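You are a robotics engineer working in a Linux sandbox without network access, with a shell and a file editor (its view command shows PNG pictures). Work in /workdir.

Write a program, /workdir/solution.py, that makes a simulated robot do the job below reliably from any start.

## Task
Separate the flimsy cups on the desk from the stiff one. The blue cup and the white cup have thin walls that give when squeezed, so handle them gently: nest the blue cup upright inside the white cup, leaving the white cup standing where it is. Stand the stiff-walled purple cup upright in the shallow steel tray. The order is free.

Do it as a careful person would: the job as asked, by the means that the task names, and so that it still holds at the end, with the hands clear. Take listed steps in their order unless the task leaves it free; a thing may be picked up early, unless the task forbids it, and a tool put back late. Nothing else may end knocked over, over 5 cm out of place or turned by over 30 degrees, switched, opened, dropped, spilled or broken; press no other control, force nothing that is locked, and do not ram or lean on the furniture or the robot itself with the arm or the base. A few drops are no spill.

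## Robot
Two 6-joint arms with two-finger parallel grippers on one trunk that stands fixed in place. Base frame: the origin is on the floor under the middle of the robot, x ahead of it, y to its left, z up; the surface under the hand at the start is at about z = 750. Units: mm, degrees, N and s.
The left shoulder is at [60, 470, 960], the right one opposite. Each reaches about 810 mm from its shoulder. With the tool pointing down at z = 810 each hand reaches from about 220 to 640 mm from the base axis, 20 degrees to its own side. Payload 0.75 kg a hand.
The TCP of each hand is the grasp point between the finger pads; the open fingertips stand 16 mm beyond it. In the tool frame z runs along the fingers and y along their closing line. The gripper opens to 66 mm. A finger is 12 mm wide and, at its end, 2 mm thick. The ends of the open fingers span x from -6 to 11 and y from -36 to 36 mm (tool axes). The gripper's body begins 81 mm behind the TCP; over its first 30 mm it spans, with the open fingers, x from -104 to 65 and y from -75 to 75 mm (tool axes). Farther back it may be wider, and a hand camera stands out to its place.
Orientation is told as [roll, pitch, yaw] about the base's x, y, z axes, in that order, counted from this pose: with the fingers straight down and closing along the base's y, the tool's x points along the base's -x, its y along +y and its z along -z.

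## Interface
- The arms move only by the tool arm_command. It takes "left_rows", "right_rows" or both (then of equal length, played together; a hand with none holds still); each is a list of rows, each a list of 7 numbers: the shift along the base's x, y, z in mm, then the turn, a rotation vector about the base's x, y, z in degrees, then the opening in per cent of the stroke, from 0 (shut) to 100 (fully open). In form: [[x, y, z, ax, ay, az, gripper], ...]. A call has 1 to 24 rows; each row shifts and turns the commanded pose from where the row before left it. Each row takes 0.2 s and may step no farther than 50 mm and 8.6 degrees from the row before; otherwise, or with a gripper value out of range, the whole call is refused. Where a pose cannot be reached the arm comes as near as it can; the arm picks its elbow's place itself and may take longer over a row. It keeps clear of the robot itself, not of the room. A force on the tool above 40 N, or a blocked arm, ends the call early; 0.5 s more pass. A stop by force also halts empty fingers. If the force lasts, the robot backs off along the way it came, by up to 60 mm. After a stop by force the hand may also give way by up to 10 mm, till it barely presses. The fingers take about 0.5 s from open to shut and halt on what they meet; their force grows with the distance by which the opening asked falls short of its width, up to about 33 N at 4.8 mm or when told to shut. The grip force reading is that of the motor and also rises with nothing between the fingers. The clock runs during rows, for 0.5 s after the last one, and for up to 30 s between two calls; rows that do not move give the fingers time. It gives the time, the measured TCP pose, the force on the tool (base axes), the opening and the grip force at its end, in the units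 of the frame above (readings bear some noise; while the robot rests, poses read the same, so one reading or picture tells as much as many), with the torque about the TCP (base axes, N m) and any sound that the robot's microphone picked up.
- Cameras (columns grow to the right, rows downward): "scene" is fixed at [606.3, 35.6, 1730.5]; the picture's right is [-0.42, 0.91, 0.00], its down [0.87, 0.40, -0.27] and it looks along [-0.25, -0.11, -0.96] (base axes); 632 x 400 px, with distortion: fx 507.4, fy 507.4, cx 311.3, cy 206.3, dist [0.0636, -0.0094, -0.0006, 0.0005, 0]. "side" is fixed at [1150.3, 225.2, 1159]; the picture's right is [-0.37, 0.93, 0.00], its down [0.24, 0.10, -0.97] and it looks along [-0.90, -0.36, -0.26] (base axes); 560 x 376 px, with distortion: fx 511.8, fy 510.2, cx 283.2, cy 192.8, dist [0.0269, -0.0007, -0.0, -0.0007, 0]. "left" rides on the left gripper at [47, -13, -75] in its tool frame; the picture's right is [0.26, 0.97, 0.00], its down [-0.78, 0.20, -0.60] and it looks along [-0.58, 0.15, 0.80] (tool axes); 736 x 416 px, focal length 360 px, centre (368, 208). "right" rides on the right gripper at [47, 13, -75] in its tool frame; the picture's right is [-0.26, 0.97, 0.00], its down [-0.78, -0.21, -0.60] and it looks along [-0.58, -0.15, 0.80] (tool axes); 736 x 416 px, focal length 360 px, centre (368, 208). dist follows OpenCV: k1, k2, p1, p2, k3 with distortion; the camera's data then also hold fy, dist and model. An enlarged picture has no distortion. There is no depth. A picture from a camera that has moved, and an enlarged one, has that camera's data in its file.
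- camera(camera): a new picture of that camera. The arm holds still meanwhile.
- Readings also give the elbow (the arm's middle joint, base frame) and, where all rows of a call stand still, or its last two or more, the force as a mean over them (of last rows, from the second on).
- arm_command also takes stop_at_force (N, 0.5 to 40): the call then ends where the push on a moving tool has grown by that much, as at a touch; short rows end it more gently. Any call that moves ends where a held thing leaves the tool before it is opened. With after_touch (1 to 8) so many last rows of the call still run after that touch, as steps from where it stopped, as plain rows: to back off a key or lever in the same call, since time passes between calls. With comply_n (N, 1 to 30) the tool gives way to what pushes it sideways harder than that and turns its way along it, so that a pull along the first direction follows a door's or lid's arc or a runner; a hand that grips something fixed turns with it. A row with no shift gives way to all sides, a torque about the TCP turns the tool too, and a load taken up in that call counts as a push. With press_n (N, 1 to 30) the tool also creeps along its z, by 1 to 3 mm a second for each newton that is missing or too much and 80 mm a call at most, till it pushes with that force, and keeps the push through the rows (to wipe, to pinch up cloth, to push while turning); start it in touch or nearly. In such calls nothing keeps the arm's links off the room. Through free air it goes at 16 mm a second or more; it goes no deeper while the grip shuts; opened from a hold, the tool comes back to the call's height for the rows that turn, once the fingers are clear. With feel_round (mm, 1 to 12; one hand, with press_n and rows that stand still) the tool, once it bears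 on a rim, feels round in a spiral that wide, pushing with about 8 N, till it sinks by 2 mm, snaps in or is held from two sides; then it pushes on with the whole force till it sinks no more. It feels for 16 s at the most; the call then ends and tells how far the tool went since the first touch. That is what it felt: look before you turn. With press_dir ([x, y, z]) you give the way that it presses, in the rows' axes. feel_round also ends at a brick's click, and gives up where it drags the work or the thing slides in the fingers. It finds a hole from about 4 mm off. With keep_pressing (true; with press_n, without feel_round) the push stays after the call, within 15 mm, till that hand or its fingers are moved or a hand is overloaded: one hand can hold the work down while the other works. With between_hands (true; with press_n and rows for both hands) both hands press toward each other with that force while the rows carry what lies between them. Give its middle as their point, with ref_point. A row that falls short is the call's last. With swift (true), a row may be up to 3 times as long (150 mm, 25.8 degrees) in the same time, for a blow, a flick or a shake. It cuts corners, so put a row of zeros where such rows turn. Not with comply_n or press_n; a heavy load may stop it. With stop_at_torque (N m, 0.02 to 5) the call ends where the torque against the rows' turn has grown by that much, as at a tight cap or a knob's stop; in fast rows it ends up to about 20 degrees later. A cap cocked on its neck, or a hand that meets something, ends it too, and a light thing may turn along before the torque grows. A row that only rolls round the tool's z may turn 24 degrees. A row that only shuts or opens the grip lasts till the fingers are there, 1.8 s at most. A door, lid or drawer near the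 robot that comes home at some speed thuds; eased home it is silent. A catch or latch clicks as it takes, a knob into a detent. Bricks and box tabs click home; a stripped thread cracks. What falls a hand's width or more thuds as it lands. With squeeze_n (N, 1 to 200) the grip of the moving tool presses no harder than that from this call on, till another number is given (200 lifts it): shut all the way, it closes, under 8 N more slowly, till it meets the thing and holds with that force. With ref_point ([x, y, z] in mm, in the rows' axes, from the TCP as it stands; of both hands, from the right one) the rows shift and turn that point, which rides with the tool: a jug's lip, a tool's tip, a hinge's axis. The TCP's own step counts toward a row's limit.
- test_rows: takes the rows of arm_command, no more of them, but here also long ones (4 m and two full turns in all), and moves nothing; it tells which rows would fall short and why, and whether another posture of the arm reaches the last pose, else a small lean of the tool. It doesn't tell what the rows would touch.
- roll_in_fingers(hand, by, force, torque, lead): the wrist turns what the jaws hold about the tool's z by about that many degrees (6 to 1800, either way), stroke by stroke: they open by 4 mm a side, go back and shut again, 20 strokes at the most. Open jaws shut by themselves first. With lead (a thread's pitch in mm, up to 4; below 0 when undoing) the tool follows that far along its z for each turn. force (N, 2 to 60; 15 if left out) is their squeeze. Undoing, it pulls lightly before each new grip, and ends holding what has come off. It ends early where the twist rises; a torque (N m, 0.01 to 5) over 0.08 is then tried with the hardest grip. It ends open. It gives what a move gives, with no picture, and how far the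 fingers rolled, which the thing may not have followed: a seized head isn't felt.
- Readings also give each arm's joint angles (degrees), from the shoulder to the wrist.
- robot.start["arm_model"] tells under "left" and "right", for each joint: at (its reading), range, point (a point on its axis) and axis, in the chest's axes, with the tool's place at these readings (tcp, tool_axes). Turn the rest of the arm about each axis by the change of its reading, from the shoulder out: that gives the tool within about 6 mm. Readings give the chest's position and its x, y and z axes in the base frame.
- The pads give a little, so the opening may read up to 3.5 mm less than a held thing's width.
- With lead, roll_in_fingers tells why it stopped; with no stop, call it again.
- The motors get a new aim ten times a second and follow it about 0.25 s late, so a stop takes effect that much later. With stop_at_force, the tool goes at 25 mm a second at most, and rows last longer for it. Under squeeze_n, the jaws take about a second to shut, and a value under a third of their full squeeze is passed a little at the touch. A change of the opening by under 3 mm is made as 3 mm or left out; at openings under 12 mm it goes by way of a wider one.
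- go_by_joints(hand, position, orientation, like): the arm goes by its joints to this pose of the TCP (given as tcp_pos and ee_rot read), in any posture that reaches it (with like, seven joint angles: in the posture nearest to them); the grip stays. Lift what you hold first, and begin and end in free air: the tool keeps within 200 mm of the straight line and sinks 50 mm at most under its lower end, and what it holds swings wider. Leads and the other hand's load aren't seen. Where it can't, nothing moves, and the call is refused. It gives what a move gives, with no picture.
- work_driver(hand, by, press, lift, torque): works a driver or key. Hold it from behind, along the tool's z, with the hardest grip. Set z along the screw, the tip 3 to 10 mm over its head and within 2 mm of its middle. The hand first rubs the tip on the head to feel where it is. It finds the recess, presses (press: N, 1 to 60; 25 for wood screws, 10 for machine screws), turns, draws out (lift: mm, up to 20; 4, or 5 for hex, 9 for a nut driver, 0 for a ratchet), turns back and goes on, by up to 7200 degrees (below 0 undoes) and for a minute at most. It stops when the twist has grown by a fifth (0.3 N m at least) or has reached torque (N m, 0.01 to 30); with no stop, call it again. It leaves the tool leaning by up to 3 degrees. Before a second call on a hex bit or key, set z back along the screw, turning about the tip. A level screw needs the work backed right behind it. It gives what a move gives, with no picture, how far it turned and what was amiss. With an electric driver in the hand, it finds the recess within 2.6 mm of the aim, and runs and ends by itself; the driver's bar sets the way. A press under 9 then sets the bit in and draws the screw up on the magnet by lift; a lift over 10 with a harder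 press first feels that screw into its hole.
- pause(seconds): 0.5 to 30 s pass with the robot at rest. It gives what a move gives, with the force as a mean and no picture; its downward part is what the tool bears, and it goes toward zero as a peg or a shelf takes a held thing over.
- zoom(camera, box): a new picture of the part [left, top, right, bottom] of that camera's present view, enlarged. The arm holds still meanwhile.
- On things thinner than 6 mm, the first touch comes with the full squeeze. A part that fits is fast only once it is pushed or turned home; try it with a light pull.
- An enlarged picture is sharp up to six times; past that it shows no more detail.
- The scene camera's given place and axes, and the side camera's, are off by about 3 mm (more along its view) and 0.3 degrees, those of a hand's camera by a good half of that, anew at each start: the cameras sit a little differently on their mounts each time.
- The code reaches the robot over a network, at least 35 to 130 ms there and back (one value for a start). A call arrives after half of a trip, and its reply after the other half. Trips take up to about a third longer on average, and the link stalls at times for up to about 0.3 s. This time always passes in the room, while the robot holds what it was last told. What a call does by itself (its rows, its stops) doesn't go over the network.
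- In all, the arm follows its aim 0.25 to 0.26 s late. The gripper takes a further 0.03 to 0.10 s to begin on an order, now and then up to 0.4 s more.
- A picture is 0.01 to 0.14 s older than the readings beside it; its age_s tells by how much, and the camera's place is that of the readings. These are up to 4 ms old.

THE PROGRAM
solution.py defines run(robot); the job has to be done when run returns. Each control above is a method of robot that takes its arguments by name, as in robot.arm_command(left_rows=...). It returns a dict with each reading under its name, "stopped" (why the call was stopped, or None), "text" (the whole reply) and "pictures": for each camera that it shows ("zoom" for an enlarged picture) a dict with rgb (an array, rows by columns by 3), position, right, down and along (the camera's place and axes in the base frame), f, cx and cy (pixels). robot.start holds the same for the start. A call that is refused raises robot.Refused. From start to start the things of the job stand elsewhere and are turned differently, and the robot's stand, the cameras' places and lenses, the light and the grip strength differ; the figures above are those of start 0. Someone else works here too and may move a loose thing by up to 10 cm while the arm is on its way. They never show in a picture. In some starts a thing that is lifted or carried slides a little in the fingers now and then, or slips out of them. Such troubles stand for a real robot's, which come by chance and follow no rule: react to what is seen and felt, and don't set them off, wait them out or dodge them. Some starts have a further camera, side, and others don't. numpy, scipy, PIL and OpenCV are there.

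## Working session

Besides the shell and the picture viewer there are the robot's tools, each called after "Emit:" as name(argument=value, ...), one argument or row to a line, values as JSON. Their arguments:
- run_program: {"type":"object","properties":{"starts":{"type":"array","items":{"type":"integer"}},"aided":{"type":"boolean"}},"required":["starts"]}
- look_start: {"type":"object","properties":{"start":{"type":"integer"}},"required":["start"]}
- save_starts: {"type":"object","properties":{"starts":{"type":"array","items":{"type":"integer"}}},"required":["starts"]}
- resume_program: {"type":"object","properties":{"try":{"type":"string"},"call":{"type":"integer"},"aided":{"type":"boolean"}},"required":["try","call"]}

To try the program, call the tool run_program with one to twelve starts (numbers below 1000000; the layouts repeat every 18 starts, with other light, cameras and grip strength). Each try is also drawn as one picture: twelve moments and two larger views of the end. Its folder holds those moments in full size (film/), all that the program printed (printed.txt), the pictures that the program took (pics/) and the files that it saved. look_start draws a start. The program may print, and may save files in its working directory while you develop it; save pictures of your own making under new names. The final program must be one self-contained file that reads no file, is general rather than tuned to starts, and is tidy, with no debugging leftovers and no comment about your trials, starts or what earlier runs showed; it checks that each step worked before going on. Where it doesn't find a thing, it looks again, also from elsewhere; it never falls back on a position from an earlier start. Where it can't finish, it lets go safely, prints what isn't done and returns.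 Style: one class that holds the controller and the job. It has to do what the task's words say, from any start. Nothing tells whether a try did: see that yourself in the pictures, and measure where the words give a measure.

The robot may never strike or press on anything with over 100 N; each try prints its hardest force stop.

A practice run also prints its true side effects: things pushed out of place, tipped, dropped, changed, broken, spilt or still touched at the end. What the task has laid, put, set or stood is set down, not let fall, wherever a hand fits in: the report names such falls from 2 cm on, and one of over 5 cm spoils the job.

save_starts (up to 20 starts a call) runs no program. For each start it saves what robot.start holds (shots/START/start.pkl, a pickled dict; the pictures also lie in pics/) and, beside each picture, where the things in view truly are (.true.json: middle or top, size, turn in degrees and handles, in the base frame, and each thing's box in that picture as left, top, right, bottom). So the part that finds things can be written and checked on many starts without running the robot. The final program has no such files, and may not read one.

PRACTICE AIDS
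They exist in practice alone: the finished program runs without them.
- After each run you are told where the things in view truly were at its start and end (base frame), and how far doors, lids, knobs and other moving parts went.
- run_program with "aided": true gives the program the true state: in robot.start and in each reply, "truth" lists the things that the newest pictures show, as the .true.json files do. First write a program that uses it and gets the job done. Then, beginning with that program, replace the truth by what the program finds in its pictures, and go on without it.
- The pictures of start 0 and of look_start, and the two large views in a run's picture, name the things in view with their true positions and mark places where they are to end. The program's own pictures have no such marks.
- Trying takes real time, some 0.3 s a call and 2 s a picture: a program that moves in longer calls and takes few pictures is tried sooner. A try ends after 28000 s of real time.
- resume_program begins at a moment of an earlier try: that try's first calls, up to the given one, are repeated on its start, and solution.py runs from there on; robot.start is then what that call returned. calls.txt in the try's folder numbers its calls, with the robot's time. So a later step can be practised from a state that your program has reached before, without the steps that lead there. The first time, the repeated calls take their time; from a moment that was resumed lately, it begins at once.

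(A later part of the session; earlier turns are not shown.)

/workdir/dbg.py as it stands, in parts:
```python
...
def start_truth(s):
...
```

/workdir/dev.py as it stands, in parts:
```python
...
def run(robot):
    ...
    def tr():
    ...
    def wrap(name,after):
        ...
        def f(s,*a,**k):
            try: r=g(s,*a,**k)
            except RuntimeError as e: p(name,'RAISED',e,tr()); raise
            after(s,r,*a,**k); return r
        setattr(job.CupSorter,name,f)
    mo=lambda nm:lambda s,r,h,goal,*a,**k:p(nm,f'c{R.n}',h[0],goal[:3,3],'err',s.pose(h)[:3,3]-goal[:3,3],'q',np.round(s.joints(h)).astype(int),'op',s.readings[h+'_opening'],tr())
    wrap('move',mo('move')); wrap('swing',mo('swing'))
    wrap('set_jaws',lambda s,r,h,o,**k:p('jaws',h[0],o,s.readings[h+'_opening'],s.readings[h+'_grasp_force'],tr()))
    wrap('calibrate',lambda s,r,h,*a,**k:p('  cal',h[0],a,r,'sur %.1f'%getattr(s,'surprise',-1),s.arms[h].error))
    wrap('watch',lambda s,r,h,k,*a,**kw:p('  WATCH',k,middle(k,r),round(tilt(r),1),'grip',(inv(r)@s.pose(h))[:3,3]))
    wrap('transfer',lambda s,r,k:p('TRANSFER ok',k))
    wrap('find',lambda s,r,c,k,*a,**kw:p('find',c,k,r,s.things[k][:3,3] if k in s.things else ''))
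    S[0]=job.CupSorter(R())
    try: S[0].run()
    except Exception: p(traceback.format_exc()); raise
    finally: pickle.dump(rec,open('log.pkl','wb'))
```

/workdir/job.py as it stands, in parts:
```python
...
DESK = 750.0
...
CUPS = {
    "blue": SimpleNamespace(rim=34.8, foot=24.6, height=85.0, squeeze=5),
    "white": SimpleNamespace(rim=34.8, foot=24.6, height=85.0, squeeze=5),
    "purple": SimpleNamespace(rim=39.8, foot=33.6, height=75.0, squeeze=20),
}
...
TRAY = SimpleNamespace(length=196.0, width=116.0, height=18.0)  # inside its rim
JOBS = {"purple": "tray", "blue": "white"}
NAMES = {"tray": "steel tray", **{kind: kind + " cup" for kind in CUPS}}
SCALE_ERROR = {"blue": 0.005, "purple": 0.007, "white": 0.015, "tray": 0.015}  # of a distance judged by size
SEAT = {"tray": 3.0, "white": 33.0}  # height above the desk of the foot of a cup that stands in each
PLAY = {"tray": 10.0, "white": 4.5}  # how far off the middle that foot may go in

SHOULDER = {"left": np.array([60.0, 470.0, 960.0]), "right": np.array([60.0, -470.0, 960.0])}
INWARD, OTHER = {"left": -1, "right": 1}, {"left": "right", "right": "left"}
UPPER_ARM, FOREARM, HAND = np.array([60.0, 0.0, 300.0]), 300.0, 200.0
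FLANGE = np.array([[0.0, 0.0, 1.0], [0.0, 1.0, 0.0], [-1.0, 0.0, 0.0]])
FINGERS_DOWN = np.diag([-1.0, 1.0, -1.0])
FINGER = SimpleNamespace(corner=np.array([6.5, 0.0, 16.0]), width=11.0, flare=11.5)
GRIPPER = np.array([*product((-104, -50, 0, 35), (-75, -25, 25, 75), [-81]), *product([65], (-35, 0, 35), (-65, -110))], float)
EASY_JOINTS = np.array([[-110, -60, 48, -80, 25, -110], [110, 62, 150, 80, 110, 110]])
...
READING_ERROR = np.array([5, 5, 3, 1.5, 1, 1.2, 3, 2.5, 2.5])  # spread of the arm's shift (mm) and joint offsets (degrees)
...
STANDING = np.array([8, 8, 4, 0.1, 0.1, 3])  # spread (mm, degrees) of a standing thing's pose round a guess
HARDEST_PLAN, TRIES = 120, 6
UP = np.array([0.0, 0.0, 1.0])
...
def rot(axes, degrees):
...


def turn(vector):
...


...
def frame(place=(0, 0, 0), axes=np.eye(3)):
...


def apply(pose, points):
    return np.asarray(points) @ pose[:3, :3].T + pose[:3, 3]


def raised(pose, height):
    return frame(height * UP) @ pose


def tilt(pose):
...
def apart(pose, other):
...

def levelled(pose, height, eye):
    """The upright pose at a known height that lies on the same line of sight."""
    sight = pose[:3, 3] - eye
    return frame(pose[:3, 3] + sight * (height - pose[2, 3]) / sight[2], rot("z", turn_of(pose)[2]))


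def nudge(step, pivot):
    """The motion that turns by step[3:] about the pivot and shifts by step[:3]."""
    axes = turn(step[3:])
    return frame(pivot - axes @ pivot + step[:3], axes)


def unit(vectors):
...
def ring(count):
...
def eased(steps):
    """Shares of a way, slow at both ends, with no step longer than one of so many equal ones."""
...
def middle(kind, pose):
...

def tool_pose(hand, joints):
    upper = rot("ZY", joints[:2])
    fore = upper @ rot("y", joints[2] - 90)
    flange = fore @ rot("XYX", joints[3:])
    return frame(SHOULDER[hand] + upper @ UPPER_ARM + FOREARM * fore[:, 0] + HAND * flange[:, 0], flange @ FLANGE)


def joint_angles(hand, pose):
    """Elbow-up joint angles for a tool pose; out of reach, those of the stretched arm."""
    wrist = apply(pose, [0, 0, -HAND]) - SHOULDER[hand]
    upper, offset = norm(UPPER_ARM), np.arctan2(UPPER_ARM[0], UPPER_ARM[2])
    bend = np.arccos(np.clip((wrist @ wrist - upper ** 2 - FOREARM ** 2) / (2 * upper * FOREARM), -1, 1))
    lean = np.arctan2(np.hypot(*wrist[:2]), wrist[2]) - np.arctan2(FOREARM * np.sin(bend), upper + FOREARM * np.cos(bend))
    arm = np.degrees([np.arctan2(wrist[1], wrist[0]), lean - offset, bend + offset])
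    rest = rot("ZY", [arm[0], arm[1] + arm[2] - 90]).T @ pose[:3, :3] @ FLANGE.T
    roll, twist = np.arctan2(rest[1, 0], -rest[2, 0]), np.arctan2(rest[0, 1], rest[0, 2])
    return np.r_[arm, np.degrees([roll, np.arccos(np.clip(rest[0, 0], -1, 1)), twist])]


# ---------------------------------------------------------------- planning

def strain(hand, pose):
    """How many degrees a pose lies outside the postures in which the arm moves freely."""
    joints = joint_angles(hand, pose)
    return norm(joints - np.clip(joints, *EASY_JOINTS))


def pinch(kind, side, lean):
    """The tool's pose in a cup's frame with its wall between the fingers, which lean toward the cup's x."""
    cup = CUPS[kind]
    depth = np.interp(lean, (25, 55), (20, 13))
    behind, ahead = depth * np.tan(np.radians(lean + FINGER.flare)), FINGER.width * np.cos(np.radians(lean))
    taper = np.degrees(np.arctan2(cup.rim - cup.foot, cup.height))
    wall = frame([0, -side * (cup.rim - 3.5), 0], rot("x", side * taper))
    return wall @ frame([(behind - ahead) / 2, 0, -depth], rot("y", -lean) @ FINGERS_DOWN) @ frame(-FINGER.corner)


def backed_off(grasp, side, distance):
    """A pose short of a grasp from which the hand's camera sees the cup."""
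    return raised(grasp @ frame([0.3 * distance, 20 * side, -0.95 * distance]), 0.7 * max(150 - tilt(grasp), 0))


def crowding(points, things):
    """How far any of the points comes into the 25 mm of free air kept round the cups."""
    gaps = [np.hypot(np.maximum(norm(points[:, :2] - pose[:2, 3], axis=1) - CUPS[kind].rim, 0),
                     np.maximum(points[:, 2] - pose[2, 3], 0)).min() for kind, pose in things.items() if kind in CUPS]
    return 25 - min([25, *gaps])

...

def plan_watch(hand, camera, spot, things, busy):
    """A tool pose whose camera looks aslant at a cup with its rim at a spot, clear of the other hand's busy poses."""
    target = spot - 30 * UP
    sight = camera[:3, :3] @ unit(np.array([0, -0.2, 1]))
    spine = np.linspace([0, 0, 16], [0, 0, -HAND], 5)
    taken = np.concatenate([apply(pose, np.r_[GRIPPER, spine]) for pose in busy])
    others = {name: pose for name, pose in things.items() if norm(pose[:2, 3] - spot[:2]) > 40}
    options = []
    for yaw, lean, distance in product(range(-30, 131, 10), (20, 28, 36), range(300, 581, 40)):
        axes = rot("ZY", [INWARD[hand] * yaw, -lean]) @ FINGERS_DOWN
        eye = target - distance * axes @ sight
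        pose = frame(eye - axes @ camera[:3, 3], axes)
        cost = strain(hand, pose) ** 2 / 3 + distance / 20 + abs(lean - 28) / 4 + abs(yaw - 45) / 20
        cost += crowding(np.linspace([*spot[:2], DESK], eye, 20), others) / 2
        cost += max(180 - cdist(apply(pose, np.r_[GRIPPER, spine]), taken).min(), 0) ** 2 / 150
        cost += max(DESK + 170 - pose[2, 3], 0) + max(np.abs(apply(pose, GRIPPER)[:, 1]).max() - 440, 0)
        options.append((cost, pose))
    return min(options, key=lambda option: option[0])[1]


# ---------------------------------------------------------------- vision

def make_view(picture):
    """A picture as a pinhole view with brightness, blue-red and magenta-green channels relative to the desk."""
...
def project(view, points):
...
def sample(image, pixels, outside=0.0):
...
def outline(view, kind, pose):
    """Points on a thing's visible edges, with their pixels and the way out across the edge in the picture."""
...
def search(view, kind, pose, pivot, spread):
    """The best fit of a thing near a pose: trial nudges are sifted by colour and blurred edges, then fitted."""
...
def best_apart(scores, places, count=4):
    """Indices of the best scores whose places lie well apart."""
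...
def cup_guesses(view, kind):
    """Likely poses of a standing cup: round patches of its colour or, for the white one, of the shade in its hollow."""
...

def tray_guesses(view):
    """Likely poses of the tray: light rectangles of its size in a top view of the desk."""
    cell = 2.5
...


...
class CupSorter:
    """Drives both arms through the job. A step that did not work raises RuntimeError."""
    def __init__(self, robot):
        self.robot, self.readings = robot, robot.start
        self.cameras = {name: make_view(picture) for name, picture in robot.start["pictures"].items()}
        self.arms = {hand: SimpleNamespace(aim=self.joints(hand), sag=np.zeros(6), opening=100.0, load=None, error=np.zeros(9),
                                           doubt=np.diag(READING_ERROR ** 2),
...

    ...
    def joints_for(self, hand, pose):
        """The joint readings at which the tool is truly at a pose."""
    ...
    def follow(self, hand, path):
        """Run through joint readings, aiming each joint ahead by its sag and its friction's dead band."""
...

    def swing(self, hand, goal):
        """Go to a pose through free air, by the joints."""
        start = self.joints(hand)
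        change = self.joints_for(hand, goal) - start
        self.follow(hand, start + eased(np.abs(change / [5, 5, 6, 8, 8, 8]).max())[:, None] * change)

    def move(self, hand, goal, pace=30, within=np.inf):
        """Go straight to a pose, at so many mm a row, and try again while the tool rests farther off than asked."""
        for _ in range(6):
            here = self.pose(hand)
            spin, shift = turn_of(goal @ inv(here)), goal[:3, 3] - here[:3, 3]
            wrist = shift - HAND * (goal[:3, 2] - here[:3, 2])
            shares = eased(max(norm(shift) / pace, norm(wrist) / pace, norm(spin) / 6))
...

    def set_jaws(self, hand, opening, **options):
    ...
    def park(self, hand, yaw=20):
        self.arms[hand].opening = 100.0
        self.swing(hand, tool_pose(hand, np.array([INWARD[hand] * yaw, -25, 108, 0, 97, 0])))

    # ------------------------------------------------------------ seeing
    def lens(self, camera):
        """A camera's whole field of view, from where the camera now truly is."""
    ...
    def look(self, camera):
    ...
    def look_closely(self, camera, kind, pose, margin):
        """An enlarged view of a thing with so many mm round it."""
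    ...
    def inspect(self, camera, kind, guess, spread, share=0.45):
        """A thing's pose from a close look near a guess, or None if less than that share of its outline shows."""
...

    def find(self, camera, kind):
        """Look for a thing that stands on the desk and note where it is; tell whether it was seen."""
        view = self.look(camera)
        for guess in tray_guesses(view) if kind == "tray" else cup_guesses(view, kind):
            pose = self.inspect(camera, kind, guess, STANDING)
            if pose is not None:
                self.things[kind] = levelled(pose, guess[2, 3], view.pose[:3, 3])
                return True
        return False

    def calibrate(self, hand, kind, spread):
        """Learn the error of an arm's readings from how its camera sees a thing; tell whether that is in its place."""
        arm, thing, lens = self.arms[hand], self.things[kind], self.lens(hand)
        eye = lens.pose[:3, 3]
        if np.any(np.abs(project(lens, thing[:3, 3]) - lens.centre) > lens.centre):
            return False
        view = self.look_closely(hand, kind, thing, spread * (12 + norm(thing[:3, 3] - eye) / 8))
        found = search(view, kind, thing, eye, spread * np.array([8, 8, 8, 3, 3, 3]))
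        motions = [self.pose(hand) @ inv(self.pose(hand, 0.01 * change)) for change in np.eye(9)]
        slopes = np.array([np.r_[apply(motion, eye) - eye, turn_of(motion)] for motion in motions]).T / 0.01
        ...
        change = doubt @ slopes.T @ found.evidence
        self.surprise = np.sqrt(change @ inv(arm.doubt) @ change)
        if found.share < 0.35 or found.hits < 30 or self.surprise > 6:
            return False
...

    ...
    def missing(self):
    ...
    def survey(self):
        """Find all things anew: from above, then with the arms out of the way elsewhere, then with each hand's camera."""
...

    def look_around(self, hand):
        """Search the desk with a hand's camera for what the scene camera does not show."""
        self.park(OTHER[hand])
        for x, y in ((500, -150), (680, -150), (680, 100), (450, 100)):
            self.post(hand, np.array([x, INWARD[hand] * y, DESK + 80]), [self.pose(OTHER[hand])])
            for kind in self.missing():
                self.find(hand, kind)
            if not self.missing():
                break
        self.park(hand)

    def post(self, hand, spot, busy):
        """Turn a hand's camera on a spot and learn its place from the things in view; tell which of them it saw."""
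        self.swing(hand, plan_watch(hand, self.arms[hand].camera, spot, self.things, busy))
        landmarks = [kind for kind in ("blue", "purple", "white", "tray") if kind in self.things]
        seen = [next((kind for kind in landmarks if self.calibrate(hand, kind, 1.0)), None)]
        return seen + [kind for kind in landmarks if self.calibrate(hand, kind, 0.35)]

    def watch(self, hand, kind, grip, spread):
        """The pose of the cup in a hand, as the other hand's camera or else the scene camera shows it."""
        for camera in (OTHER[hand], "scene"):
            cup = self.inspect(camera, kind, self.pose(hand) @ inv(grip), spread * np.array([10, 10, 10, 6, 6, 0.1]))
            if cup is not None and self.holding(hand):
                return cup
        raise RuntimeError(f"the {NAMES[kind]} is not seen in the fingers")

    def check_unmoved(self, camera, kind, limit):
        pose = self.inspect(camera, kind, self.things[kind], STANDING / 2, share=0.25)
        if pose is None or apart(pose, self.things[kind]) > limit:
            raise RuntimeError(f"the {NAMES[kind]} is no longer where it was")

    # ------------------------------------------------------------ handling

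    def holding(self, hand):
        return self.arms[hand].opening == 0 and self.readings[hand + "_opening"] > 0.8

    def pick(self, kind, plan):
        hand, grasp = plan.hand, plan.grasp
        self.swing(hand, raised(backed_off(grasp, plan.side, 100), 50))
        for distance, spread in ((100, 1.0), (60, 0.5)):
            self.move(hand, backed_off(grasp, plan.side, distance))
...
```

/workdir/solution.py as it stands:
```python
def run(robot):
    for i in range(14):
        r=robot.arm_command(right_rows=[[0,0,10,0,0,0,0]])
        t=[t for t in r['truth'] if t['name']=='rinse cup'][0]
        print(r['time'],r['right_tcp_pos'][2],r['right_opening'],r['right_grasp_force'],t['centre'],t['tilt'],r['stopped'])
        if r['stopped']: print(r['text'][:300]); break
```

```bash
cd /workdir && cat > t5.py <<'E'
from job import *
import job,sys
def pinch(kind, side, lean):
    cup = CUPS[kind]; s=np.sign(lean); l=abs(lean)
    depth = np.interp(l, (25, 55), (20, 13))
    behind, ahead = depth * np.tan(np.radians(l + FINGER.flare)), FINGER.width * np.cos(np.radians(l))
    taper = np.degrees(np.arctan2(cup.rim - cup.foot, cup.height))
    wall = frame([0, -side * (cup.rim - 3.5), 0], rot("x", side * taper))
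    return wall @ frame([s*(behind - ahead) / 2, 0, -depth], rot("y", -lean) @ FINGERS_DOWN) @ frame([-1-5.5*s,0,-16])
PTS=np.r_[GRIPPER,list(product((-6,11),(-18,18),[16]))]
def best(kind,start,J):
    job.EASY_JOINTS=np.array(J); out=[]
    for hand,side,lean in product(SHOULDER,(-1,1),(-55,-40,-25,-10,10,25,40,55)):
        g=pinch(kind,side,lean)
        looks=[raised(g@frame([.3*d,20*side,-.95*d]),.7*max(abs(lean)-30,0)) for d in (60,100)]
        a=[]
        for sp in range(0,360,15):
            c=start@frame(axes=rot('z',sp)); P=[c@g,c@looks[0],c@looks[1]]
            low=max(DESK+15-min(apply(p,PTS)[:,2].min() for p in P),0)
            if low<10: a.append((max(strain(hand,p) for p in P+[raised(c@g,120)])**2/3+low**2,sp))
        if not a: continue
        a=min(a)
        if a[0]>150: continue
        b=min((max(strain(hand,raised(frame([*xy,835],rot('z',sp))@g,h)) for h in (0,100))**2/3,sp) for sp in range(0,360,15) for xy in (start[:2,3],(450,-150*INWARD[hand])))
        out.append((a[0]+b[0],hand[0],lean))
    return min(out) if out else (999,'-',0)
for J in ([[-110,-60,48,-80,25,-110],[110,62,150,80,110,110]],[[-110,-60,45,-150,25,-165],[110,64,160,150,118,165]]):
  print(J)
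  for x,y in ((450,-200),(550,-260),(650,-170),(720,-150),(600,0),(450,0),(600,200)):
    print((x,y),' '.join('%3.0f%s%+03d'%best('blue',frame([x,y,780],rot('ZY',[h,83]))@frame([0,0,42]),J) for h in range(0,360,30)))
E
time python3 t5.py
```

```text
[[-110, -60, 48, -80, 25, -110], [110, 62, 150, 80, 110, 110]]
(450, -200)   3r+55 999-+00 999-+00   0r+40   0r-55   0r-55   0r-55   0r-55   0r-55   0r-55   0r-55   0r+40
(550, -260) 999-+00 999-+00 999-+00   0r+55   0r-40   0r-55   0r-55   0r-55   0r-55   0r-55   0r+55   0r+55
(650, -170) 999-+00 999-+00 999-+00 999-+00   0r+55   0r-40   0r-55   0r-55   0r-55   0r-40   2r+55 999-+00
(720, -150) 999-+00 999-+00 999-+00 999-+00 999-+00 134r-25   0r-40   0r-40   0r-40  92r+40 999-+00 999-+00
(600, 0) 999-+00 999-+00  39l+55   2l-40   0l-55   0l-40   0l-40   0r-40   0r-55   2r-40  39r+55 999-+00
(450, 0) 999-+00   0l+55   0l-40   0l-55   0l-55   0l-55   0l-55   0l+55   0r-55   0r-55   0r-40   0r+55
(600, 200) 999-+00 999-+00   0l+55   0l-55   0l-55   0l-55   0l-55   0l-55   0l+55  20l+55 999-+00 999-+00
[[-110, -60, 45, -150, 25, -165], [110, 64, 160, 150, 118, 165]]
(450, -200)   0r+55 999-+00 100l+55   0r-55   0r-55   0r-55   0r-55   0r-55   0r-55   0r-55   0r-55   0r-55
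(550, -260) 999-+00 999-+00 999-+00   0r-55   0r-55   0r-55   0r-55   0r-55   0r-55   0r-55   0r-55   0r+55
(650, -170) 999-+00 999-+00 999-+00 999-+00   0r-55   0r-55   0r-55   0r-55   0r-55   0r-40   0r+55 999-+00
(720, -150) 999-+00 999-+00 999-+00 999-+00 999-+00   0r+40   0r-55   0r-40   0r-40   3r+40 999-+00 999-+00
(600, 0) 999-+00 999-+00   0l+55   0l-40   0l-55   0l-55   0l-40   0l+55   0r-55   0r-40   0r+55 999-+00
(450, 0) 999-+00   0l-55   0l-55   0l-55   0l-55   0l-55   0l-55   0l-55   0r-55   0r-55   0r-55   0r-55
(600, 200) 999-+00 999-+00   0l-55   0l-55   0l-55   0l-55   0l-55   0l-55   0l-55   9l+55 999-+00 999-+00
real	0m11.061s
user	0m11.178s
sys	0m0.036s
```

```bash
cd /workdir
python3 - <<'E'
s=open('job.py').read()
def sub(a,b,new):
    global s
    i=s.index(a); j=s.index(b,i); s=s[:i]+new+s[j:]
def rep(a,b):
    global s
    assert s.count(a)==1,(a,s.count(a)); s=s.replace(a,b)

sub('SEAT = {','SHOULDER =','''SEAT = {"desk": 0.0, "tray": 3.0, "white": 33.0}  # height above the desk of the foot of a cup that stands on or in each
MOUTH = {"desk": 15.0, "tray": 15.0, "white": 52.0}  # how far above its seat that foot has to be lined up
PLAY = {"desk": 12.0, "tray": 10.0, "white": 4.5}  # how far off the middle it may go in

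''')
sub('FINGER = ','EASY_JOINTS','''FINGER = SimpleNamespace(tip=np.array([1.0, 0.0, 16.0]), width=11.0, flare=11.5)
GRIPPER = np.array([*product((-104, -50, 0, 35), (-75, -25, 25, 75), [-81]), *product([65], (-35, 0, 35), (-65, -110)),
                    *product((-30, 30), (-30, 30), (-150, -200)), *product([0], (-18, 18), (-40, -5))], float)
''')
sub('def apply(','def raised(','''def apply(pose, points):
    return np.asarray(points) @ pose[:3, :3].T + pose[:3, 3]


''')
sub('def levelled(','def nudge(','''def levelled(pose, height, eye):
    """The pose at a known height that lies on the same line of sight."""
    sight = pose[:3, 3] - eye
    return frame(sight * (height - pose[2, 3]) / sight[2]) @ pose


''')
sub('def tool_pose(','def tool_pose(','''def rest_height(kind, pose):
    """The height of a thing's origin when, tilted as in this pose, it touches the desk."""
    if kind not in CUPS:
        return DESK + TRAY.height
    cup, sine = CUPS[kind], np.hypot(*pose[:2, 2])
    return DESK + max(cup.rim * sine, cup.foot * sine + cup.height * pose[2, 2])


def taper(kind):
    return np.degrees(np.arctan2(CUPS[kind].rim - CUPS[kind].foot, CUPS[kind].height))


def fallen(kind, place, heading, slant=None):
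    """The pose of a cup with its middle over a place that leans toward a heading by some degrees, or else lies flat."""
    axes = rot("ZY", [heading, 90 - taper(kind) if slant is None else slant])
    pose = frame([*place[:2], 0], axes) @ frame(CUPS[kind].height / 2 * UP)
    return raised(pose, rest_height(kind, pose) - pose[2, 3])


''')
sub('def joint_angles(','def plan_watch(','''def joint_angles(hand, pose):
    """Elbow-up joint angles for a tool pose, or for a list of them; out of reach, those of the stretched arm."""
    x, y, z = (pose[..., :3, 3] - HAND * pose[..., :3, 2] - SHOULDER[hand]).T
    upper, offset = norm(UPPER_ARM), np.arctan2(UPPER_ARM[0], UPPER_ARM[2])
    bend = np.arccos(np.clip((x * x + y * y + z * z - upper ** 2 - FOREARM ** 2) / (2 * upper * FOREARM), -1, 1))
    lean = np.arctan2(np.hypot(x, y), z) - np.arctan2(FOREARM * np.sin(bend), upper + FOREARM * np.cos(bend))
    fore = rot("ZY", np.degrees([np.arctan2(y, x), lean + bend - np.pi / 2]).T)
    rest = FLANGE @ pose[..., :3, :3].swapaxes(-1, -2) @ fore
    roll, twist = np.arctan2(rest[..., 0, 1], -rest[..., 0, 2]), np.arctan2(rest[..., 1, 0], rest[..., 2, 0])
    pitch = np.arccos(np.clip(rest[..., 0, 0], -1, 1))
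    return np.degrees([np.arctan2(y, x), lean - offset, bend + offset, roll, pitch, twist]).T


# ---------------------------------------------------------------- planning

def pinches(kind):
    """Holds with a cup's wall between the fingers. Their tool poses are in the cup's frame and lean toward its x."""
    cup = CUPS[kind]
    for side, lean in product((-1, 1), (-55, -45, -35, -25, *range(10, 56, 5))):
        slant, way = abs(lean), np.sign(lean)
        depth = np.interp(slant, (25, 55), (20, 13))
        behind, ahead = depth * np.tan(np.radians(slant + FINGER.flare)), FINGER.width * np.cos(np.radians(slant))
        wall = frame([0, -side * (cup.rim - 3.5), 0], rot("x", side * taper(kind)))
        corner = frame([way * (behind - ahead) / 2, 0, -depth], rot("y", -lean) @ FINGERS_DOWN)
        grip = wall @ corner @ frame(-FINGER.tip - [way * FINGER.width / 2, 0, 0])
        looks = [raised(grip @ frame([0.3 * gap, 20 * side, -0.95 * gap]), 0.7 * max(slant - 30, 0)) for gap in (100, 60)]
        yield SimpleNamespace(grip=grip, looks=looks, ready=raised(grip, 32), gape=40, slack=25, squeeze=cup.squeeze,
                              side=side, cost=slant / 2 + 10 * (way < 0))


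def straddles(kind):
    """Holds across a lying cup just above its foot, where it is narrowest and stiffest."""
    cup = CUPS[kind]
    radius = cup.foot + 14 * np.tan(np.radians(taper(kind)))
    depth = 5 if radius < 31 else -np.sqrt(radius ** 2 - 31 ** 2)
    for lean in range(-40, 41, 10):
        grip = frame([depth, 0, 14 - cup.height], rot("y", -90 - lean) @ FINGERS_DOWN) @ frame(-FINGER.tip)
        ready = frame([-cup.rim - depth - 8, 0, 0]) @ grip
        looks = [ready @ frame([0, 0, -gap]) for gap in (70, 35)]
        yield SimpleNamespace(grip=grip, looks=looks, ready=ready, gape=100, slack=100, squeeze=cup.squeeze / 2,
                              side=0, cost=abs(lean) / 4)


def strain(hand, tools):
    """How many degrees each tool pose lies outside the postures in which the arm moves freely."""
    joints = joint_angles(hand, tools)
    return norm(joints - np.clip(joints, *EASY_JOINTS), axis=-1)


def crowding(points, things):
    """How far each set of points comes into the 25 mm of free air kept over the desk and round the cups."""
    gap = np.minimum(points[..., 2] - DESK - 10, 25)
    for kind in CUPS.keys() & things.keys():
        cup, pose, sine = CUPS[kind], things[kind], np.hypot(*things[kind][:2, 2])
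        beside = norm(points[..., :2] - middle(kind, pose)[:2], axis=-1) - np.hypot(cup.rim, sine * cup.height / 2)
        above = points[..., 2] - pose[2, 3] - sine * cup.rim
        gap = np.minimum(gap, np.where((beside > 0) & (above > 0), np.hypot(beside, above), np.maximum(beside, above)))
    return 25 - gap.min(-1)


def easiest(hand, cups, hold, stops, others):
    """The cost of the handiest of some poses of a cup for a hold and the tool's stops on the way to it, and that pose."""
    grasps = cups @ hold.grip
    lifted = grasps.copy()
    lifted[:, 2, 3] = DESK + 190
    tools = np.concatenate([grasps, lifted] + [cups @ stop for stop in stops])
    body = GRIPPER @ tools[:, :3, :3].swapaxes(1, 2) + tools[:, None, :3, 3]
    costs = (strain(hand, tools) ** 2 / 3 + crowding(body, others) ** 2 / 6).reshape(-1, len(cups)).max(0)
    costs += np.abs(joint_angles(hand, grasps)[:, [3, 5]]).sum(1) / 25
    return costs.min(), cups[costs.argmin()]


def plan_carry(kind, holds, start, ends, things):
    """The easiest hand and hold that take a cup from a pose to one of some others, turned anyhow about its own axis."""
    others = {name: pose for name, pose in things.items() if name != kind}
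    plans = []
    for hand, hold in product(SHOULDER, holds(kind)):
        spins = np.array([frame(axes=rot("z", angle)) for angle in (range(0, 360, 15) if hold.side else [0])])
        taking, first = easiest(hand, start @ spins, hold, hold.looks, others)
        leaving, last = easiest(hand, np.concatenate([end @ spins for end in ends]), hold, [], others)
        cost = hold.cost + 4 * (hold.side == -INWARD[hand]) + taking + leaving
        plans.append(SimpleNamespace(kind=kind, cost=cost, hand=hand, hold=hold, grip=hold.grip, start=first, end=last))
    return min(plans, key=lambda plan: plan.cost)


''')
sub('def plan_watch(','# ---------------------------------------------------------------- vision','''def plan_watch(hand, camera, spot, things, busy, bearing):
    """A tool pose whose camera looks aslant at a cup's rim, about along a bearing, clear of the other hand's poses."""
    target = spot - 30 * UP
    sight = camera[:3, :3] @ unit(np.array([0, -0.2, 1]))
    taken = np.concatenate([apply(pose, GRIPPER) for pose in busy])
    others = {name: pose for name, pose in things.items() if norm(pose[:2, 3] - spot[:2]) > 40}
    options = []
    for yaw, lean, distance in product(range(-30, 131, 10), (20, 28, 36), range(300, 581, 40)):
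        axes = rot("ZY", [INWARD[hand] * yaw, -lean]) @ FINGERS_DOWN
        eye = target - distance * axes @ sight
        pose = frame(eye - axes @ camera[:3, 3], axes)
        body = apply(pose, GRIPPER)
        cost = strain(hand, pose) ** 2 / 3 + distance / 20 + abs(lean - 28) / 4 + abs(yaw - bearing) / 10
        cost += crowding(np.linspace([*spot[:2], DESK + 35], eye, 20), others) / 2
        cost += max(170 - cdist(body, taken).min(), 0) ** 2 / 150
        cost += max(DESK + 170 - pose[2, 3], 0) + max(np.abs(body[:, 1]).max() - 440, 0)
        options.append((cost, pose))
    return min(options, key=lambda option: option[0])[1]


''')
sub('def tray_guesses(','def tray_guesses(','''def fallen_guesses(view, kind, standing):
    """Likely poses of a lying or leaning cup: those near a standing guess whose outline best fits the coloured patch."""
    shifts = np.array(list(product(range(-36, 37, 4), range(-36, 37, 4), [0])))
    place = levelled(standing, DESK + 40, view.pose[:3, 3])[:3, 3]
    scores, poses = [], []
    for heading, slant in [*product(range(0, 360, 15), [None]), *product(range(0, 360, 30), (20, 40, 70, 100))]:
        pose = fallen(kind, place, heading, slant)
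        drawn, centre = outline(view, kind, pose), middle(kind, pose)
        rim = drawn.points[drawn.outer] - centre
        fill = sum(np.sign(1 - k) * sample(view.masks[kind], project(view, shifts[:, None] + centre + k * rim)).mean(1)
                   for k in (0.7, 0.9, 1.1, 1.3))
        scores.append(fill.max())
        poses.append(frame(shifts[fill.argmax()]) @ pose)
    return [poses[i] for i in best_apart(scores, 100 * np.array(poses)[:, :3, 2], 6) if scores[i] > 1]


''')
s=s[:s.index('    def swing(')]+'''    def swing(self, hand, goal):
        """Go to a pose through free air, by the joints, without letting the tool dip on the way."""
        start, end = self.joints(hand), self.joints_for(hand, goal)
        heights, path = [tool_pose(hand, joints)[2, 3] for joints in (start, end)], []
        for share in eased(np.abs((end - start) / [5, 5, 6, 8, 8, 8]).max()):
            joints = start + share * (end - start)
            pose = tool_pose(hand, joints)
            dip = max(np.interp(share, (0, 1), heights) - pose[2, 3], 0)
            path.append(np.r_[joint_angles(hand, raised(pose, dip))[:3], joints[3:]])
        self.follow(hand, path)

'''+s[s.index('    def move('):]
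rep('''        self.arms[hand].opening = 100.0
        self.swing(hand, tool_pose(hand, np.array([INWARD[hand] * yaw, -25, 108, 0, 97, 0])))
''','''        self.arms[hand].opening = 100.0
        self.swing(hand, tool_pose(hand, np.array([INWARD[hand] * yaw, -25, 108, 0, 97, 0])))
''')
sub('    def find(self','    def calibrate(','''    def find(self, camera, kind):
        """Look for a thing on the desk and note how it stands or lies; tell whether it was seen."""
        whole = self.look(camera)
        for guess in tray_guesses(whole) if kind == "tray" else cup_guesses(whole, kind):
            view = self.look_closely(camera, kind, guess, 26)
            found = search(view, kind, guess, middle(kind, guess), STANDING)
            if kind in JOBS and found.share < 0.7:
                for pose in fallen_guesses(whole, kind, guess):
                    other = search(self.look_closely(camera, kind, pose, 26), kind, pose, middle(kind, pose), FALLEN)
                    found = max(found, other, key=lambda fitted: fitted.share - 0.1 * (tilt(fitted.pose) > 1))
            if found.share > 0.45:
                eye = view.pose[:3, 3] if camera == "scene" else found.pose[:3, 3] + UP
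                pose = levelled(found.pose, rest_height(kind, found.pose), eye)
                heading = np.degrees(np.arctan2(pose[1, 2], pose[0, 2]))
                self.things[kind] = fallen(kind, middle(kind, pose), heading, tilt(pose)) if kind in CUPS else pose
                return True
        return False

''')
rep("self.surprise = np.sqrt","surprise = np.sqrt")
rep("self.surprise > 6","surprise > 6")
s=s[:s.index('    def look_around(')]+'''    def look_around(self, hand):
        """Sweep a hand's camera over the desk, from the middle outward, for what the scene camera does not show."""
        self.park(OTHER[hand])
        for yaw, twist in ((50, 0), (35, 0), (25, 10), (20, 30)):
            if self.missing():
                self.swing(hand, tool_pose(hand, np.array([INWARD[hand] * yaw, -10, 95, 0, 80, INWARD[hand] * twist])))
                self.get_bearings(hand)
            for kind in self.missing():
                self.find(hand, kind)
        self.park(hand)

    def get_bearings(self, hand):
        """Learn where a hand's camera is from the things in its view."""
        landmarks = [kind for kind in ("blue", "purple", "white", "tray")
                     if kind in self.things and tilt(self.things[kind]) < 5]
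        if any(self.calibrate(hand, kind, 1.0) for kind in landmarks):
            for kind in landmarks:
                self.calibrate(hand, kind, 0.35)

    def watch(self, plan, spread):
        """The pose of a held cup, as the other hand's camera or else the scene camera shows it; notes how it is held."""
        for camera, width in ((OTHER[plan.hand], spread), (OTHER[plan.hand], 2.0), ("scene", 1.0)):
            guess = self.pose(plan.hand) @ inv(plan.grip)
            cup = self.inspect(camera, plan.kind, guess, width * HELD)
            if cup is not None and self.holding(plan.hand):
                plan.grip = inv(cup) @ self.pose(plan.hand)
                return cup
        raise RuntimeError(f"the {NAMES[plan.kind]} is not seen in the fingers")

    def shift_of(self, camera, base, share):
        """How far from its noted place a camera sees the thing that a cup is to go into."""
        if base == "desk":
            return np.zeros(3)
        noted = self.things[base]
        pose = self.inspect(camera, base, noted, STANDING / 2, share)
        if pose is None or apart(pose, noted) > 15:
            raise RuntimeError(f"the {NAMES[base]} is not seen where it was")
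        return levelled(pose, noted[2, 3], self.lens(camera).pose[:3, 3])[:3, 3] - noted[:3, 3]

    # ------------------------------------------------------------ handling

    def holding(self, hand):
        return self.arms[hand].opening == 0 and self.readings[hand + "_opening"] > 0.8

    def pick(self, plan):
        """Close in on a cup, correcting the arm's readings at each stop, and take hold of it."""
        hand, hold, arm = plan.hand, plan.hold, self.arms[plan.hand]
        first = plan.start @ hold.looks[0]
        self.swing(hand, raised(first, max(50, DESK + 190 - first[2, 3])))
        for stop, spread, within in zip([*hold.looks, hold.ready], (1.0, 0.5, 0.3), (np.inf, np.inf, 2.5)):
            arm.opening = float(hold.gape if stop is hold.ready else 100)
            self.move(hand, plan.start @ stop, within=within)
            if not self.calibrate(hand, plan.kind, spread):
                raise RuntimeError(f"the {NAMES[plan.kind]} is not seen where it was")
        arm.plan = plan
        self.move(hand, plan.start @ hold.grip, pace=15, within=1.5 if hold.side else np.inf)
        self.set_jaws(hand, 0, squeeze_n=hold.squeeze)
        if not self.holding(hand):
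            raise RuntimeError(f"the fingers missed the {NAMES[plan.kind]}")

    def carry(self, plan, cup):
        """Bring the held cup to above a pose, just high enough to clear what stands on the way."""
        hand, here, goal = plan.hand, self.pose(plan.hand), cup @ plan.grip
        way = np.linspace(here[:2, 3], goal[:2, 3], 20)
        turning = max(tilt(cup), tilt(here @ inv(plan.grip))) > 45
        tops = [max(pose[2, 3], DESK + 2 * CUPS[kind].rim) for kind, pose in self.things.items()
                if kind in CUPS and kind != plan.kind and (turning or norm(way - pose[:2, 3], axis=1).min() < 135)]
        hang = CUPS[plan.kind].height + 5 if turning and plan.hold.side else (plan.start @ plan.grip)[2, 3] - DESK
        level = max([DESK + TRAY.height, *tops]) + hang + 22
        self.move(hand, raised(here, level - here[2, 3]), pace=20, within=5)
        if turning:
            self.swing(hand, raised(goal, level - goal[2, 3]))
        self.move(hand, raised(goal, level - goal[2, 3]), pace=25, within=4)
        if not self.holding(hand):
            raise RuntimeError(f"the {NAMES[plan.kind]} slipped out")

    def lower(self, plan, base):
        """Steer the held cup, as the other hand sees it, through the mouth of its place and down onto its seat."""
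        hand, mouth, play = plan.hand, MOUTH[base], PLAY[base]
        foot = frame(-CUPS[plan.kind].height * UP)
        cup = self.watch(plan, 1.0)
        shift = self.shift_of(OTHER[hand], base, 0.35)
        seat = frame(shift) @ plan.end
        for _ in range(8):
            ready = apart(cup @ foot, seat) < play / 2 and tilt(cup) < 4 and cup[2, 3] < seat[2, 3] + mouth + 14
            if ready:
                self.move(hand, raised(seat, mouth - 8) @ plan.grip, pace=8)
            else:
                self.move(hand, raised(seat, mouth + 8) @ plan.grip, pace=15, within=play / 3)
            cup = self.watch(plan, 0.5)
            if ready and apart(cup @ foot, seat) < 1.5 * play and tilt(cup) < 6:
                break
        else:
            raise RuntimeError(f"the {NAMES[plan.kind]} could not be lined up")
        if norm(self.shift_of(OTHER[hand], base, 0.25) - shift) > 2 * play:
            raise RuntimeError(f"the {NAMES[base]} has moved")
        if base == "white":
            self.move(hand, raised(seat, 16) @ plan.grip, pace=10, within=1.8)
        self.move(hand, raised(seat, 1) @ plan.grip, pace=8)

    def let_go(self, plan):
        """Open the fingers just enough and draw them back the way they came."""
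        hand, hold, arm = plan.hand, plan.hold, self.arms[plan.hand]
        self.set_jaws(hand, max(arm.opening, hold.slack))
        self.move(hand, self.pose(hand) @ inv(hold.grip) @ hold.ready, pace=15)
        arm.plan = None

    def clear_hands(self):
        """Put a cup that is still held back where it was, and park both arms."""
        for hand, arm in self.arms.items():
            if self.holding(hand):
                self.carry(arm.plan, arm.plan.start)
                self.move(hand, arm.plan.start @ arm.plan.grip, pace=10)
            if arm.plan:
                self.let_go(arm.plan)
        for hand, arm in self.arms.items():
            here = self.pose(hand)
            if here[2, 3] < DESK + 170:
                self.move(hand, raised(here, DESK + 190 - here[2, 3]))
            arm.error, arm.doubt = np.zeros(9), np.diag(READING_ERROR ** 2)
            self.park(hand)

    # ------------------------------------------------------------ the job

    def seat(self, kind):
        """The pose in which a cup is to end."""
        return frame([*self.things[JOBS[kind]][:2, 3], DESK + SEAT[JOBS[kind]] + CUPS[kind].height])

    def seated(self, kind):
        if kind not in self.things or JOBS[kind] not in self.things or tilt(self.things[kind]) > 10:
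            return False
        room = np.array([TRAY.length, TRAY.width]) / 2 - CUPS[kind].foot - 6 if JOBS[kind] == "tray" else 25
        return np.all(np.abs(apply(inv(self.things[JOBS[kind]]), self.things[kind][:3, 3])[:2]) < room)

    def free_spots(self, kind):
        """Places of bare desk between the arms with room for a cup, the handiest first."""
        view, reach = self.look("scene"), [pose[0, 3] for pose in self.things.values()]
        patch = np.concatenate([radius * ring(60) for radius in range(5, 60, 3)])
        spots = []
        for x, y in product(np.arange(min(reach), max(reach), 20), range(-200, 201, 20)):
            light = sample(view.channels, project(view, patch[None] + [x, y, DESK]))[..., 0]
            taken = [np.all(np.abs(apply(inv(pose), [x, y, pose[2, 3]])[:2]) < ([160, 120] if name == "tray" else 110))
                     for name, pose in self.things.items() if name != kind]
            if not any(taken) and light.min() > max(0.5, 0.7 * light.max()):
                spots.append(np.array([x, y]))
        return sorted(spots, key=lambda spot: np.hypot(spot[0] - 480, 2 * spot[1]))[:15:3]

    def next_carry(self, kind):
        """The plan that takes a cup to its seat or, where that is hard, to a handier pose on the desk; and its base."""
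        def plan(holds, start, *ends):
            return plan_carry(kind, holds, start, ends, self.things)

        cup, seat = self.things[kind], self.seat(kind)
        direct = plan(pinches, cup, seat)
        routes = [[direct]]
        for spot in [*self.free_spots(kind), middle(kind, cup)] if direct.cost > 60 else []:
            stand = fallen(kind, spot, 0, 0)
            onward = plan(pinches, stand, seat)
            routes.append([plan(pinches, cup, stand), onward])
            for heading in range(60, 301, 30) if tilt(cup) > 60 else []:
                turned = fallen(kind, spot, heading)
                routes.append([plan(straddles, cup, turned), plan(pinches, turned, stand), onward])
        first = min(routes, key=lambda route: max(step.cost for step in route) + 25 * len(route) + route[0].cost / 5)[0]
        if first.cost > HARDEST_PLAN:
            raise RuntimeError(f"the {NAMES[kind]} or the {NAMES[JOBS[kind]]} is out of reach")
        return first, JOBS[kind] if first is direct else "desk"

    def transfer(self, kind, bearing):
        """Move a cup one step toward its seat while the free hand watches from about the given bearing."""
        plan, base = self.next_carry(kind)
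        watcher, upright = OTHER[plan.hand], tilt(plan.end) < 45
        if upright:
            stops = plan.start @ plan.grip, plan.start @ plan.hold.looks[0], plan.end @ plan.grip
            busy = [raised(pose, height) for pose in stops for height in (0, 100)]
            self.swing(watcher, plan_watch(watcher, self.arms[watcher].camera, plan.end[:3, 3], self.things, busy, bearing))
            self.get_bearings(watcher)
            self.shift_of(watcher, base, 0.35)
        self.pick(plan)
        self.carry(plan, plan.end)
        if upright:
            self.lower(plan, base)
        else:
            self.move(plan.hand, plan.end @ plan.grip, pace=10)
        self.let_go(plan)

    def run(self):
        tries, undone = dict.fromkeys(JOBS, 0), list(JOBS)
        for _ in range(len(JOBS) * TRIES + 4):
            try:
                self.clear_hands()
                self.survey()
                undone = [kind for kind in JOBS if not self.seated(kind)]
                kind = next((kind for kind in undone if tries[kind] < TRIES), None)
                if kind is None:
                    break
                tries[kind] += 1
                if {kind, JOBS[kind]}.isdisjoint(self.missing()):
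                    self.transfer(kind, (15, 45, 80)[tries[kind] % 3])
                else:
                    tries[kind] += 2
            except (RuntimeError, self.robot.Refused) as trouble:
                print(f"Starting over: {trouble}")
        for kind in undone:
            print(f"Not done: the {NAMES[kind]} is not seen upright in the {NAMES[JOBS[kind]]}.")


def run(robot):
    CupSorter(robot).run()
'''
rep("load=None","plan=None")
rep("HARDEST_PLAN, TRIES = 120, 6","FALLEN, HELD = np.array([5, 5, 5, 7, 7, 7]), np.array([10, 10, 10, 6, 6, 0.1])\nHARDEST_PLAN, TRIES = 120, 9")
open('job.py','w').write(s)
E
cat > t4.py <<'E'
from job import *
from dbg import start_truth
import time,job_v2
np.set_printoptions(precision=0,suppress=True,linewidth=200)
for s in range(18):
    T=start_truth(s); o=''
    for k,b in JOBS.items():
        seat=frame([*T[b][:2,3],DESK+SEAT[b]+CUPS[k].height]); t=time.time()
        p=plan_carry(k,pinches,T[k],[seat],T); t=time.time()-t
        q=job_v2.plan_carry(k,T[k][:3,3],seat[:3,3],T)
        o+=f" | {k[0]} old {q.hand[0]}{q.side:+d} {180-tilt(q.grip):.0f} c{q.cost:.0f} new {p.hand[0]}{p.hold.side:+d} {180-tilt(p.grip):.0f} c{p.cost:.0f} {joint_angles(p.hand,p.start@p.grip).astype(int)[2:]} {joint_angles(p.hand,p.end@p.grip).astype(int)[2:]}"
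        T[k]=seat
    print(s,o)
print(t)
E
python3 t4.py
```

```text
0  | p old l-1 21 c10 new l-1 21 c11 [85 -7 38  3] [ 61   0  49 -11] | b old r+1 50 c27 new r+1 50 c33 [ 67  60  44 -82] [ 53 -25  25  41]
1  | p old l-1 21 c10 new l-1 21 c11 [59 -3 50 -2] [99 -6 32  0] | b old r+1 16 c9 new r+1 16 c10 [93  4 40 12] [57 -6 61 47]
2  | p old l-1 11 c5 new l-1 11 c6 [68 -3 56 -9] [78 -5 52  0] | b old r+1 16 c9 new r+1 16 c10 [106   9  35  -3] [58 -3 60 35]
3  | p old l-1 16 c9 new l-1 16 c10 [ 59   5  56 -38] [93 -5 40  0] | b old r+1 31 c18 new r+1 31 c19 [104  31  24 -37] [57 -7 44 28]
4  | p old l-1 11 c5 new l-1 11 c6 [87 -5 48 -1] [76 -6 54  6] | b old l-1 45 c25 new l-1 45 c30 [ 52  28  30 -49] [ 66 -16  23  12]
5  | p old l-1 40 c22 new l-1 40 c24 [ 72 -33  27  40] [ 58   5  28 -15] | b old r+1 50 c34 new r+1 55 c39 [ 68  70  40 -88] [ 52 -48  27  67]
6  | p old l-1 11 c5 new l-1 11 c6 [91 -5 46  0] [95 -6 45  2] | b old r+1 40 c22 new r+1 40 c26 [58 -2 28 14] [ 97  48  25 -59]
7  | p old l-1 11 c5 new l-1 11 c6 [ 60  -2  60 -12] [85 -5 49 -1] | b old r+1 45 c28 new r+1 45 c30 [ 107   65   47 -108] [55  5 27  2]
8  | p old l-1 11 c5 new l-1 11 c6 [72 -4 55 -4] [ 60   0  60 -22] | b old r+1 40 c24 new r+1 40 c27 [  81   43   69 -105] [58 -1 32 12]
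9  | p old l-1 11 c5 new l-1 11 c6 [126  -7  31   0] [109  -3  38 -10] | b old l-1 36 c18 new l-1 36 c19 [ 59   0  34 -11] [ 85   5  25 -20]
10  | p old l-1 25 c12 new l-1 25 c14 [57 -4 45 -1] [69 -2 40 -5] | b old r+1 36 c19 new r+1 36 c21 [ 78  22  27 -22] [56 -9 39 27]
11  | p old l-1 21 c12 new l-1 21 c12 [ 59   7  51 -34] [99 -8 32  5] | b old r+1 40 c23 new r+1 40 c27 [57  0 28  9] [105  56  27 -71]
12  | p old l-1 11 c5 new l-1 11 c6 [65 -3 58 -9] [111  -5  37  -2] | b old r+1 31 c504 new r+1 31 c506 [ 55 -15  44  43] [11  0 65 13]
13  | p old l-1 21 c10 new l-1 21 c12 [ 59   3  50 -22] [ 84   0  38 -12] | b old r+1 16 c9 new r+1 16 c9 [84  9 45 -6] [56  0 60 24]
14  | p old l-1 11 c5 new l-1 11 c6 [112  -3  36 -11] [65 -4 58 -4] | b old r+1 26 c12 new r+1 26 c14 [59  3 45  9] [85 10 37 -6]
15  | p old l-1 21 c10 new l-1 21 c11 [ 59   0  50 -13] [ 94   0  33 -13] | b old r+1 45 c24 new r+1 45 c27 [ 68  45  29 -53] [56  1 26  8]
16  | p old l-1 21 c10 new l-1 21 c11 [64 -7 48  6] [ 60   0  49 -10] | b old r+1 40 c24 new r+1 40 c27 [  98   50   56 -105] [57 -8 32 22]
17  | p old l-1 30 c18 new l-1 30 c19 [ 59   4  39 -16] [104 -34  25  47] | b old r+1 26 c12 new r+1 26 c14 [100   0  26  17] [56 -4 50 24]
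0.06131863594055176
```

```bash
cd /workdir && python3 - <<'E'
s=open('job.py').read()
a=s.index("        first = min(routes"); b=s.index("    def transfer(")
s=s[:a]+'''        route = min(routes, key=lambda route: sum(step.cost + 25 for step in route))
        if max(step.cost for step in route) > HARDEST_PLAN:
            raise RuntimeError(f"the {NAMES[kind]} or the {NAMES[JOBS[kind]]} is out of reach")
        return route[0], "desk" if len(route) > 1 else JOBS[kind]

'''+s[b:]
open('job.py','w').write(s)
d=open('dev.py').read()
d=d.replace("""    wrap('watch',lambda s,r,h,k,*a,**kw:p('  WATCH',k,middle(k,r),round(tilt(r),1),'grip',(inv(r)@s.pose(h))[:3,3]))
    wrap('transfer',lambda s,r,k:p('TRANSFER ok',k))
""","""    wrap('watch',lambda s,r,pl,*a,**kw:p('  WATCH',pl.kind,middle(pl.kind,r),round(tilt(r),1),'grip',pl.grip[:3,3]))
    wrap('transfer',lambda s,r,k,*a:p('TRANSFER ok',k))
    wrap('next_carry',lambda s,r,k:p('PLAN',k,r[1],r[0].hand,'side',r[0].hold.side,'lean %.0f cost %.0f'%(180-tilt(r[0].grip),r[0].cost),middle(k,r[0].start),r[0].start[:3,2],'->',middle(k,r[0].end),r[0].end[:3,2]))
""").replace("'sur %.1f'%getattr(s,'surprise',-1),","").replace("s.things[k][:3,3] if k in s.things else ''","(middle(k,s.things[k]),round(tilt(s.things[k]))) if k in s.things else ''")
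d=d.replace("    try: S[0].run()\n","    try:\n        import prelude; prelude.go(S,p,R,tr); S[0].run()\n")
open('dev.py','w').write(d)
E
cat > prelude.py <<'E'
import os,re
from job import *
import job
MODE=None
def go(S,p,R,tr):
    s=S[0]; n=int(re.findall(r'start(\d+)',os.getcwd())[-1]); rng=np.random.default_rng(n)
    if MODE=='drop':
        kind='blue' if n%2 else 'purple'
        s.clear_hands(); s.survey()
        a,b=s.things[kind],s.seat(kind)
        pl=plan_carry(kind,pinches,a,[b],s.things); s.pick(pl)
        f=rng.uniform(0,0.5 if kind=='blue' else 0.9)
        mid=frame((b-a)[:3,3]*[f,f,0])@pl.start
        s.carry(pl,mid); h=s.pose(pl.hand)
        s.move(pl.hand,raised(h,25)@frame(axes=turn(rng.uniform(-1,1,3)*[25,25,10])))
        s.set_jaws(pl.hand,40); s.robot.pause(seconds=2); s.set_jaws(pl.hand,40); p('DROPPED',tr())
E
cp dev.py solution.py
```

```text
(no output)
```

Emit:
resume_program(
  try="012_start55555",
  call=69,
  aided=true,
)

```text
start 55555: the program crashed; ended at 90 s after 0 calls; force stops 0; side effects: cup tipped; picture: runs/014_start55555/film.png
truly, at the start (base frame, mm): rinse cup middle [445.0, -240.0, 793.0], turned -2.0 degrees; rinse cup middle [626.0, -52.0, 793.0], turned -147.0 degrees; mixer cup middle [561.0, 153.0, 788.0], turned -143.0 degrees; instrument tray top [361.0, 49.0, 753.0], turned 165.0 degrees; instrument tray middle [361.0, 49.0, 759.0], turned 165.0 degrees
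truly, at the end (base frame, mm): rinse cup middle [447.0, -147.0, 779.0], turned -1.0 degrees; rinse cup middle [626.0, -52.0, 793.0], turned -147.0 degrees; mixer cup middle [359.0, 50.0, 792.0], turned -170.0 degrees; instrument tray top [361.0, 49.0, 753.0], turned 165.0 degrees; sweet jar middle [589.0, 624.0, 936.0], turned -88.0 degrees
truly, parts that move: desk phone zero key slides from 0 (shut) to 2 (open) mm: -0 at the start, -0 to -0 on the way, -0 at the end; desk phone nine key slides from 0 (shut) to 2 (open) mm: -0 at the start, -0 to -0 on the way, -0 at the end
Traceback (most recent call last):
  File "solution.py", line 67, in run
    S[0]=job.CupSorter(R())
         ~~~~~~~~~~~~~^^^^^
  File "/workdir/job.py", line 471, in __init__
    camera=inv(self.read_pose(hand)) @ self.cameras[hand].pose) for hand in SHOULDER}
                                       ~~~~~~~~~~~~^^^^^^
KeyError: 'left'
```

```bash
cd /workdir && python3 - <<'E'
s=open('job.py').read()
s=s.replace('''{name: make_view(picture) for name, picture in robot.start["pictures"].items()}''','''{name: make_view(robot.camera(camera=name)["pictures"][name]) for name in ("scene", *SHOULDER)}''')
open('job.py','w').write(s)
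E
```

```text
(no output)
```

Emit:
resume_program(
  try="012_start55555",
  call=69,
  aided=true,
)

```text
start 55555: the program ran to its end; ended at 165 s after 70 calls; force stops 0; side effects: none; picture: runs/015_start55555/film.png
truly, at the start (base frame, mm): rinse cup middle [445.0, -240.0, 793.0], turned -2.0 degrees; rinse cup middle [626.0, -52.0, 793.0], turned -147.0 degrees; mixer cup middle [561.0, 153.0, 788.0], turned -143.0 degrees; instrument tray top [361.0, 49.0, 753.0], turned 165.0 degrees; instrument tray middle [361.0, 49.0, 759.0], turned 165.0 degrees
truly, at the end (base frame, mm): rinse cup middle [624.0, -49.0, 825.0], turned -60.0 degrees; rinse cup middle [624.0, -49.0, 793.0], turned -141.0 degrees; mixer cup middle [359.0, 50.0, 792.0], turned -170.0 degrees; instrument tray top [361.0, 49.0, 753.0], turned 165.0 degrees; sweet jar middle [589.0, 624.0, 936.0], turned -88.0 degrees
truly, parts that move: desk phone zero key slides from 0 (shut) to 2 (open) mm: -0 at the start, -0 to -0 on the way, -0 at the end; desk phone nine key slides from 0 (shut) to 2 (open) mm: -0 at the start, -0 to -0 on the way, -0 at the end; cove light switch turns from -9 (shut) to 9 (open) degrees: 9 at the start, 9 to 9 on the way, 9 at the end
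```

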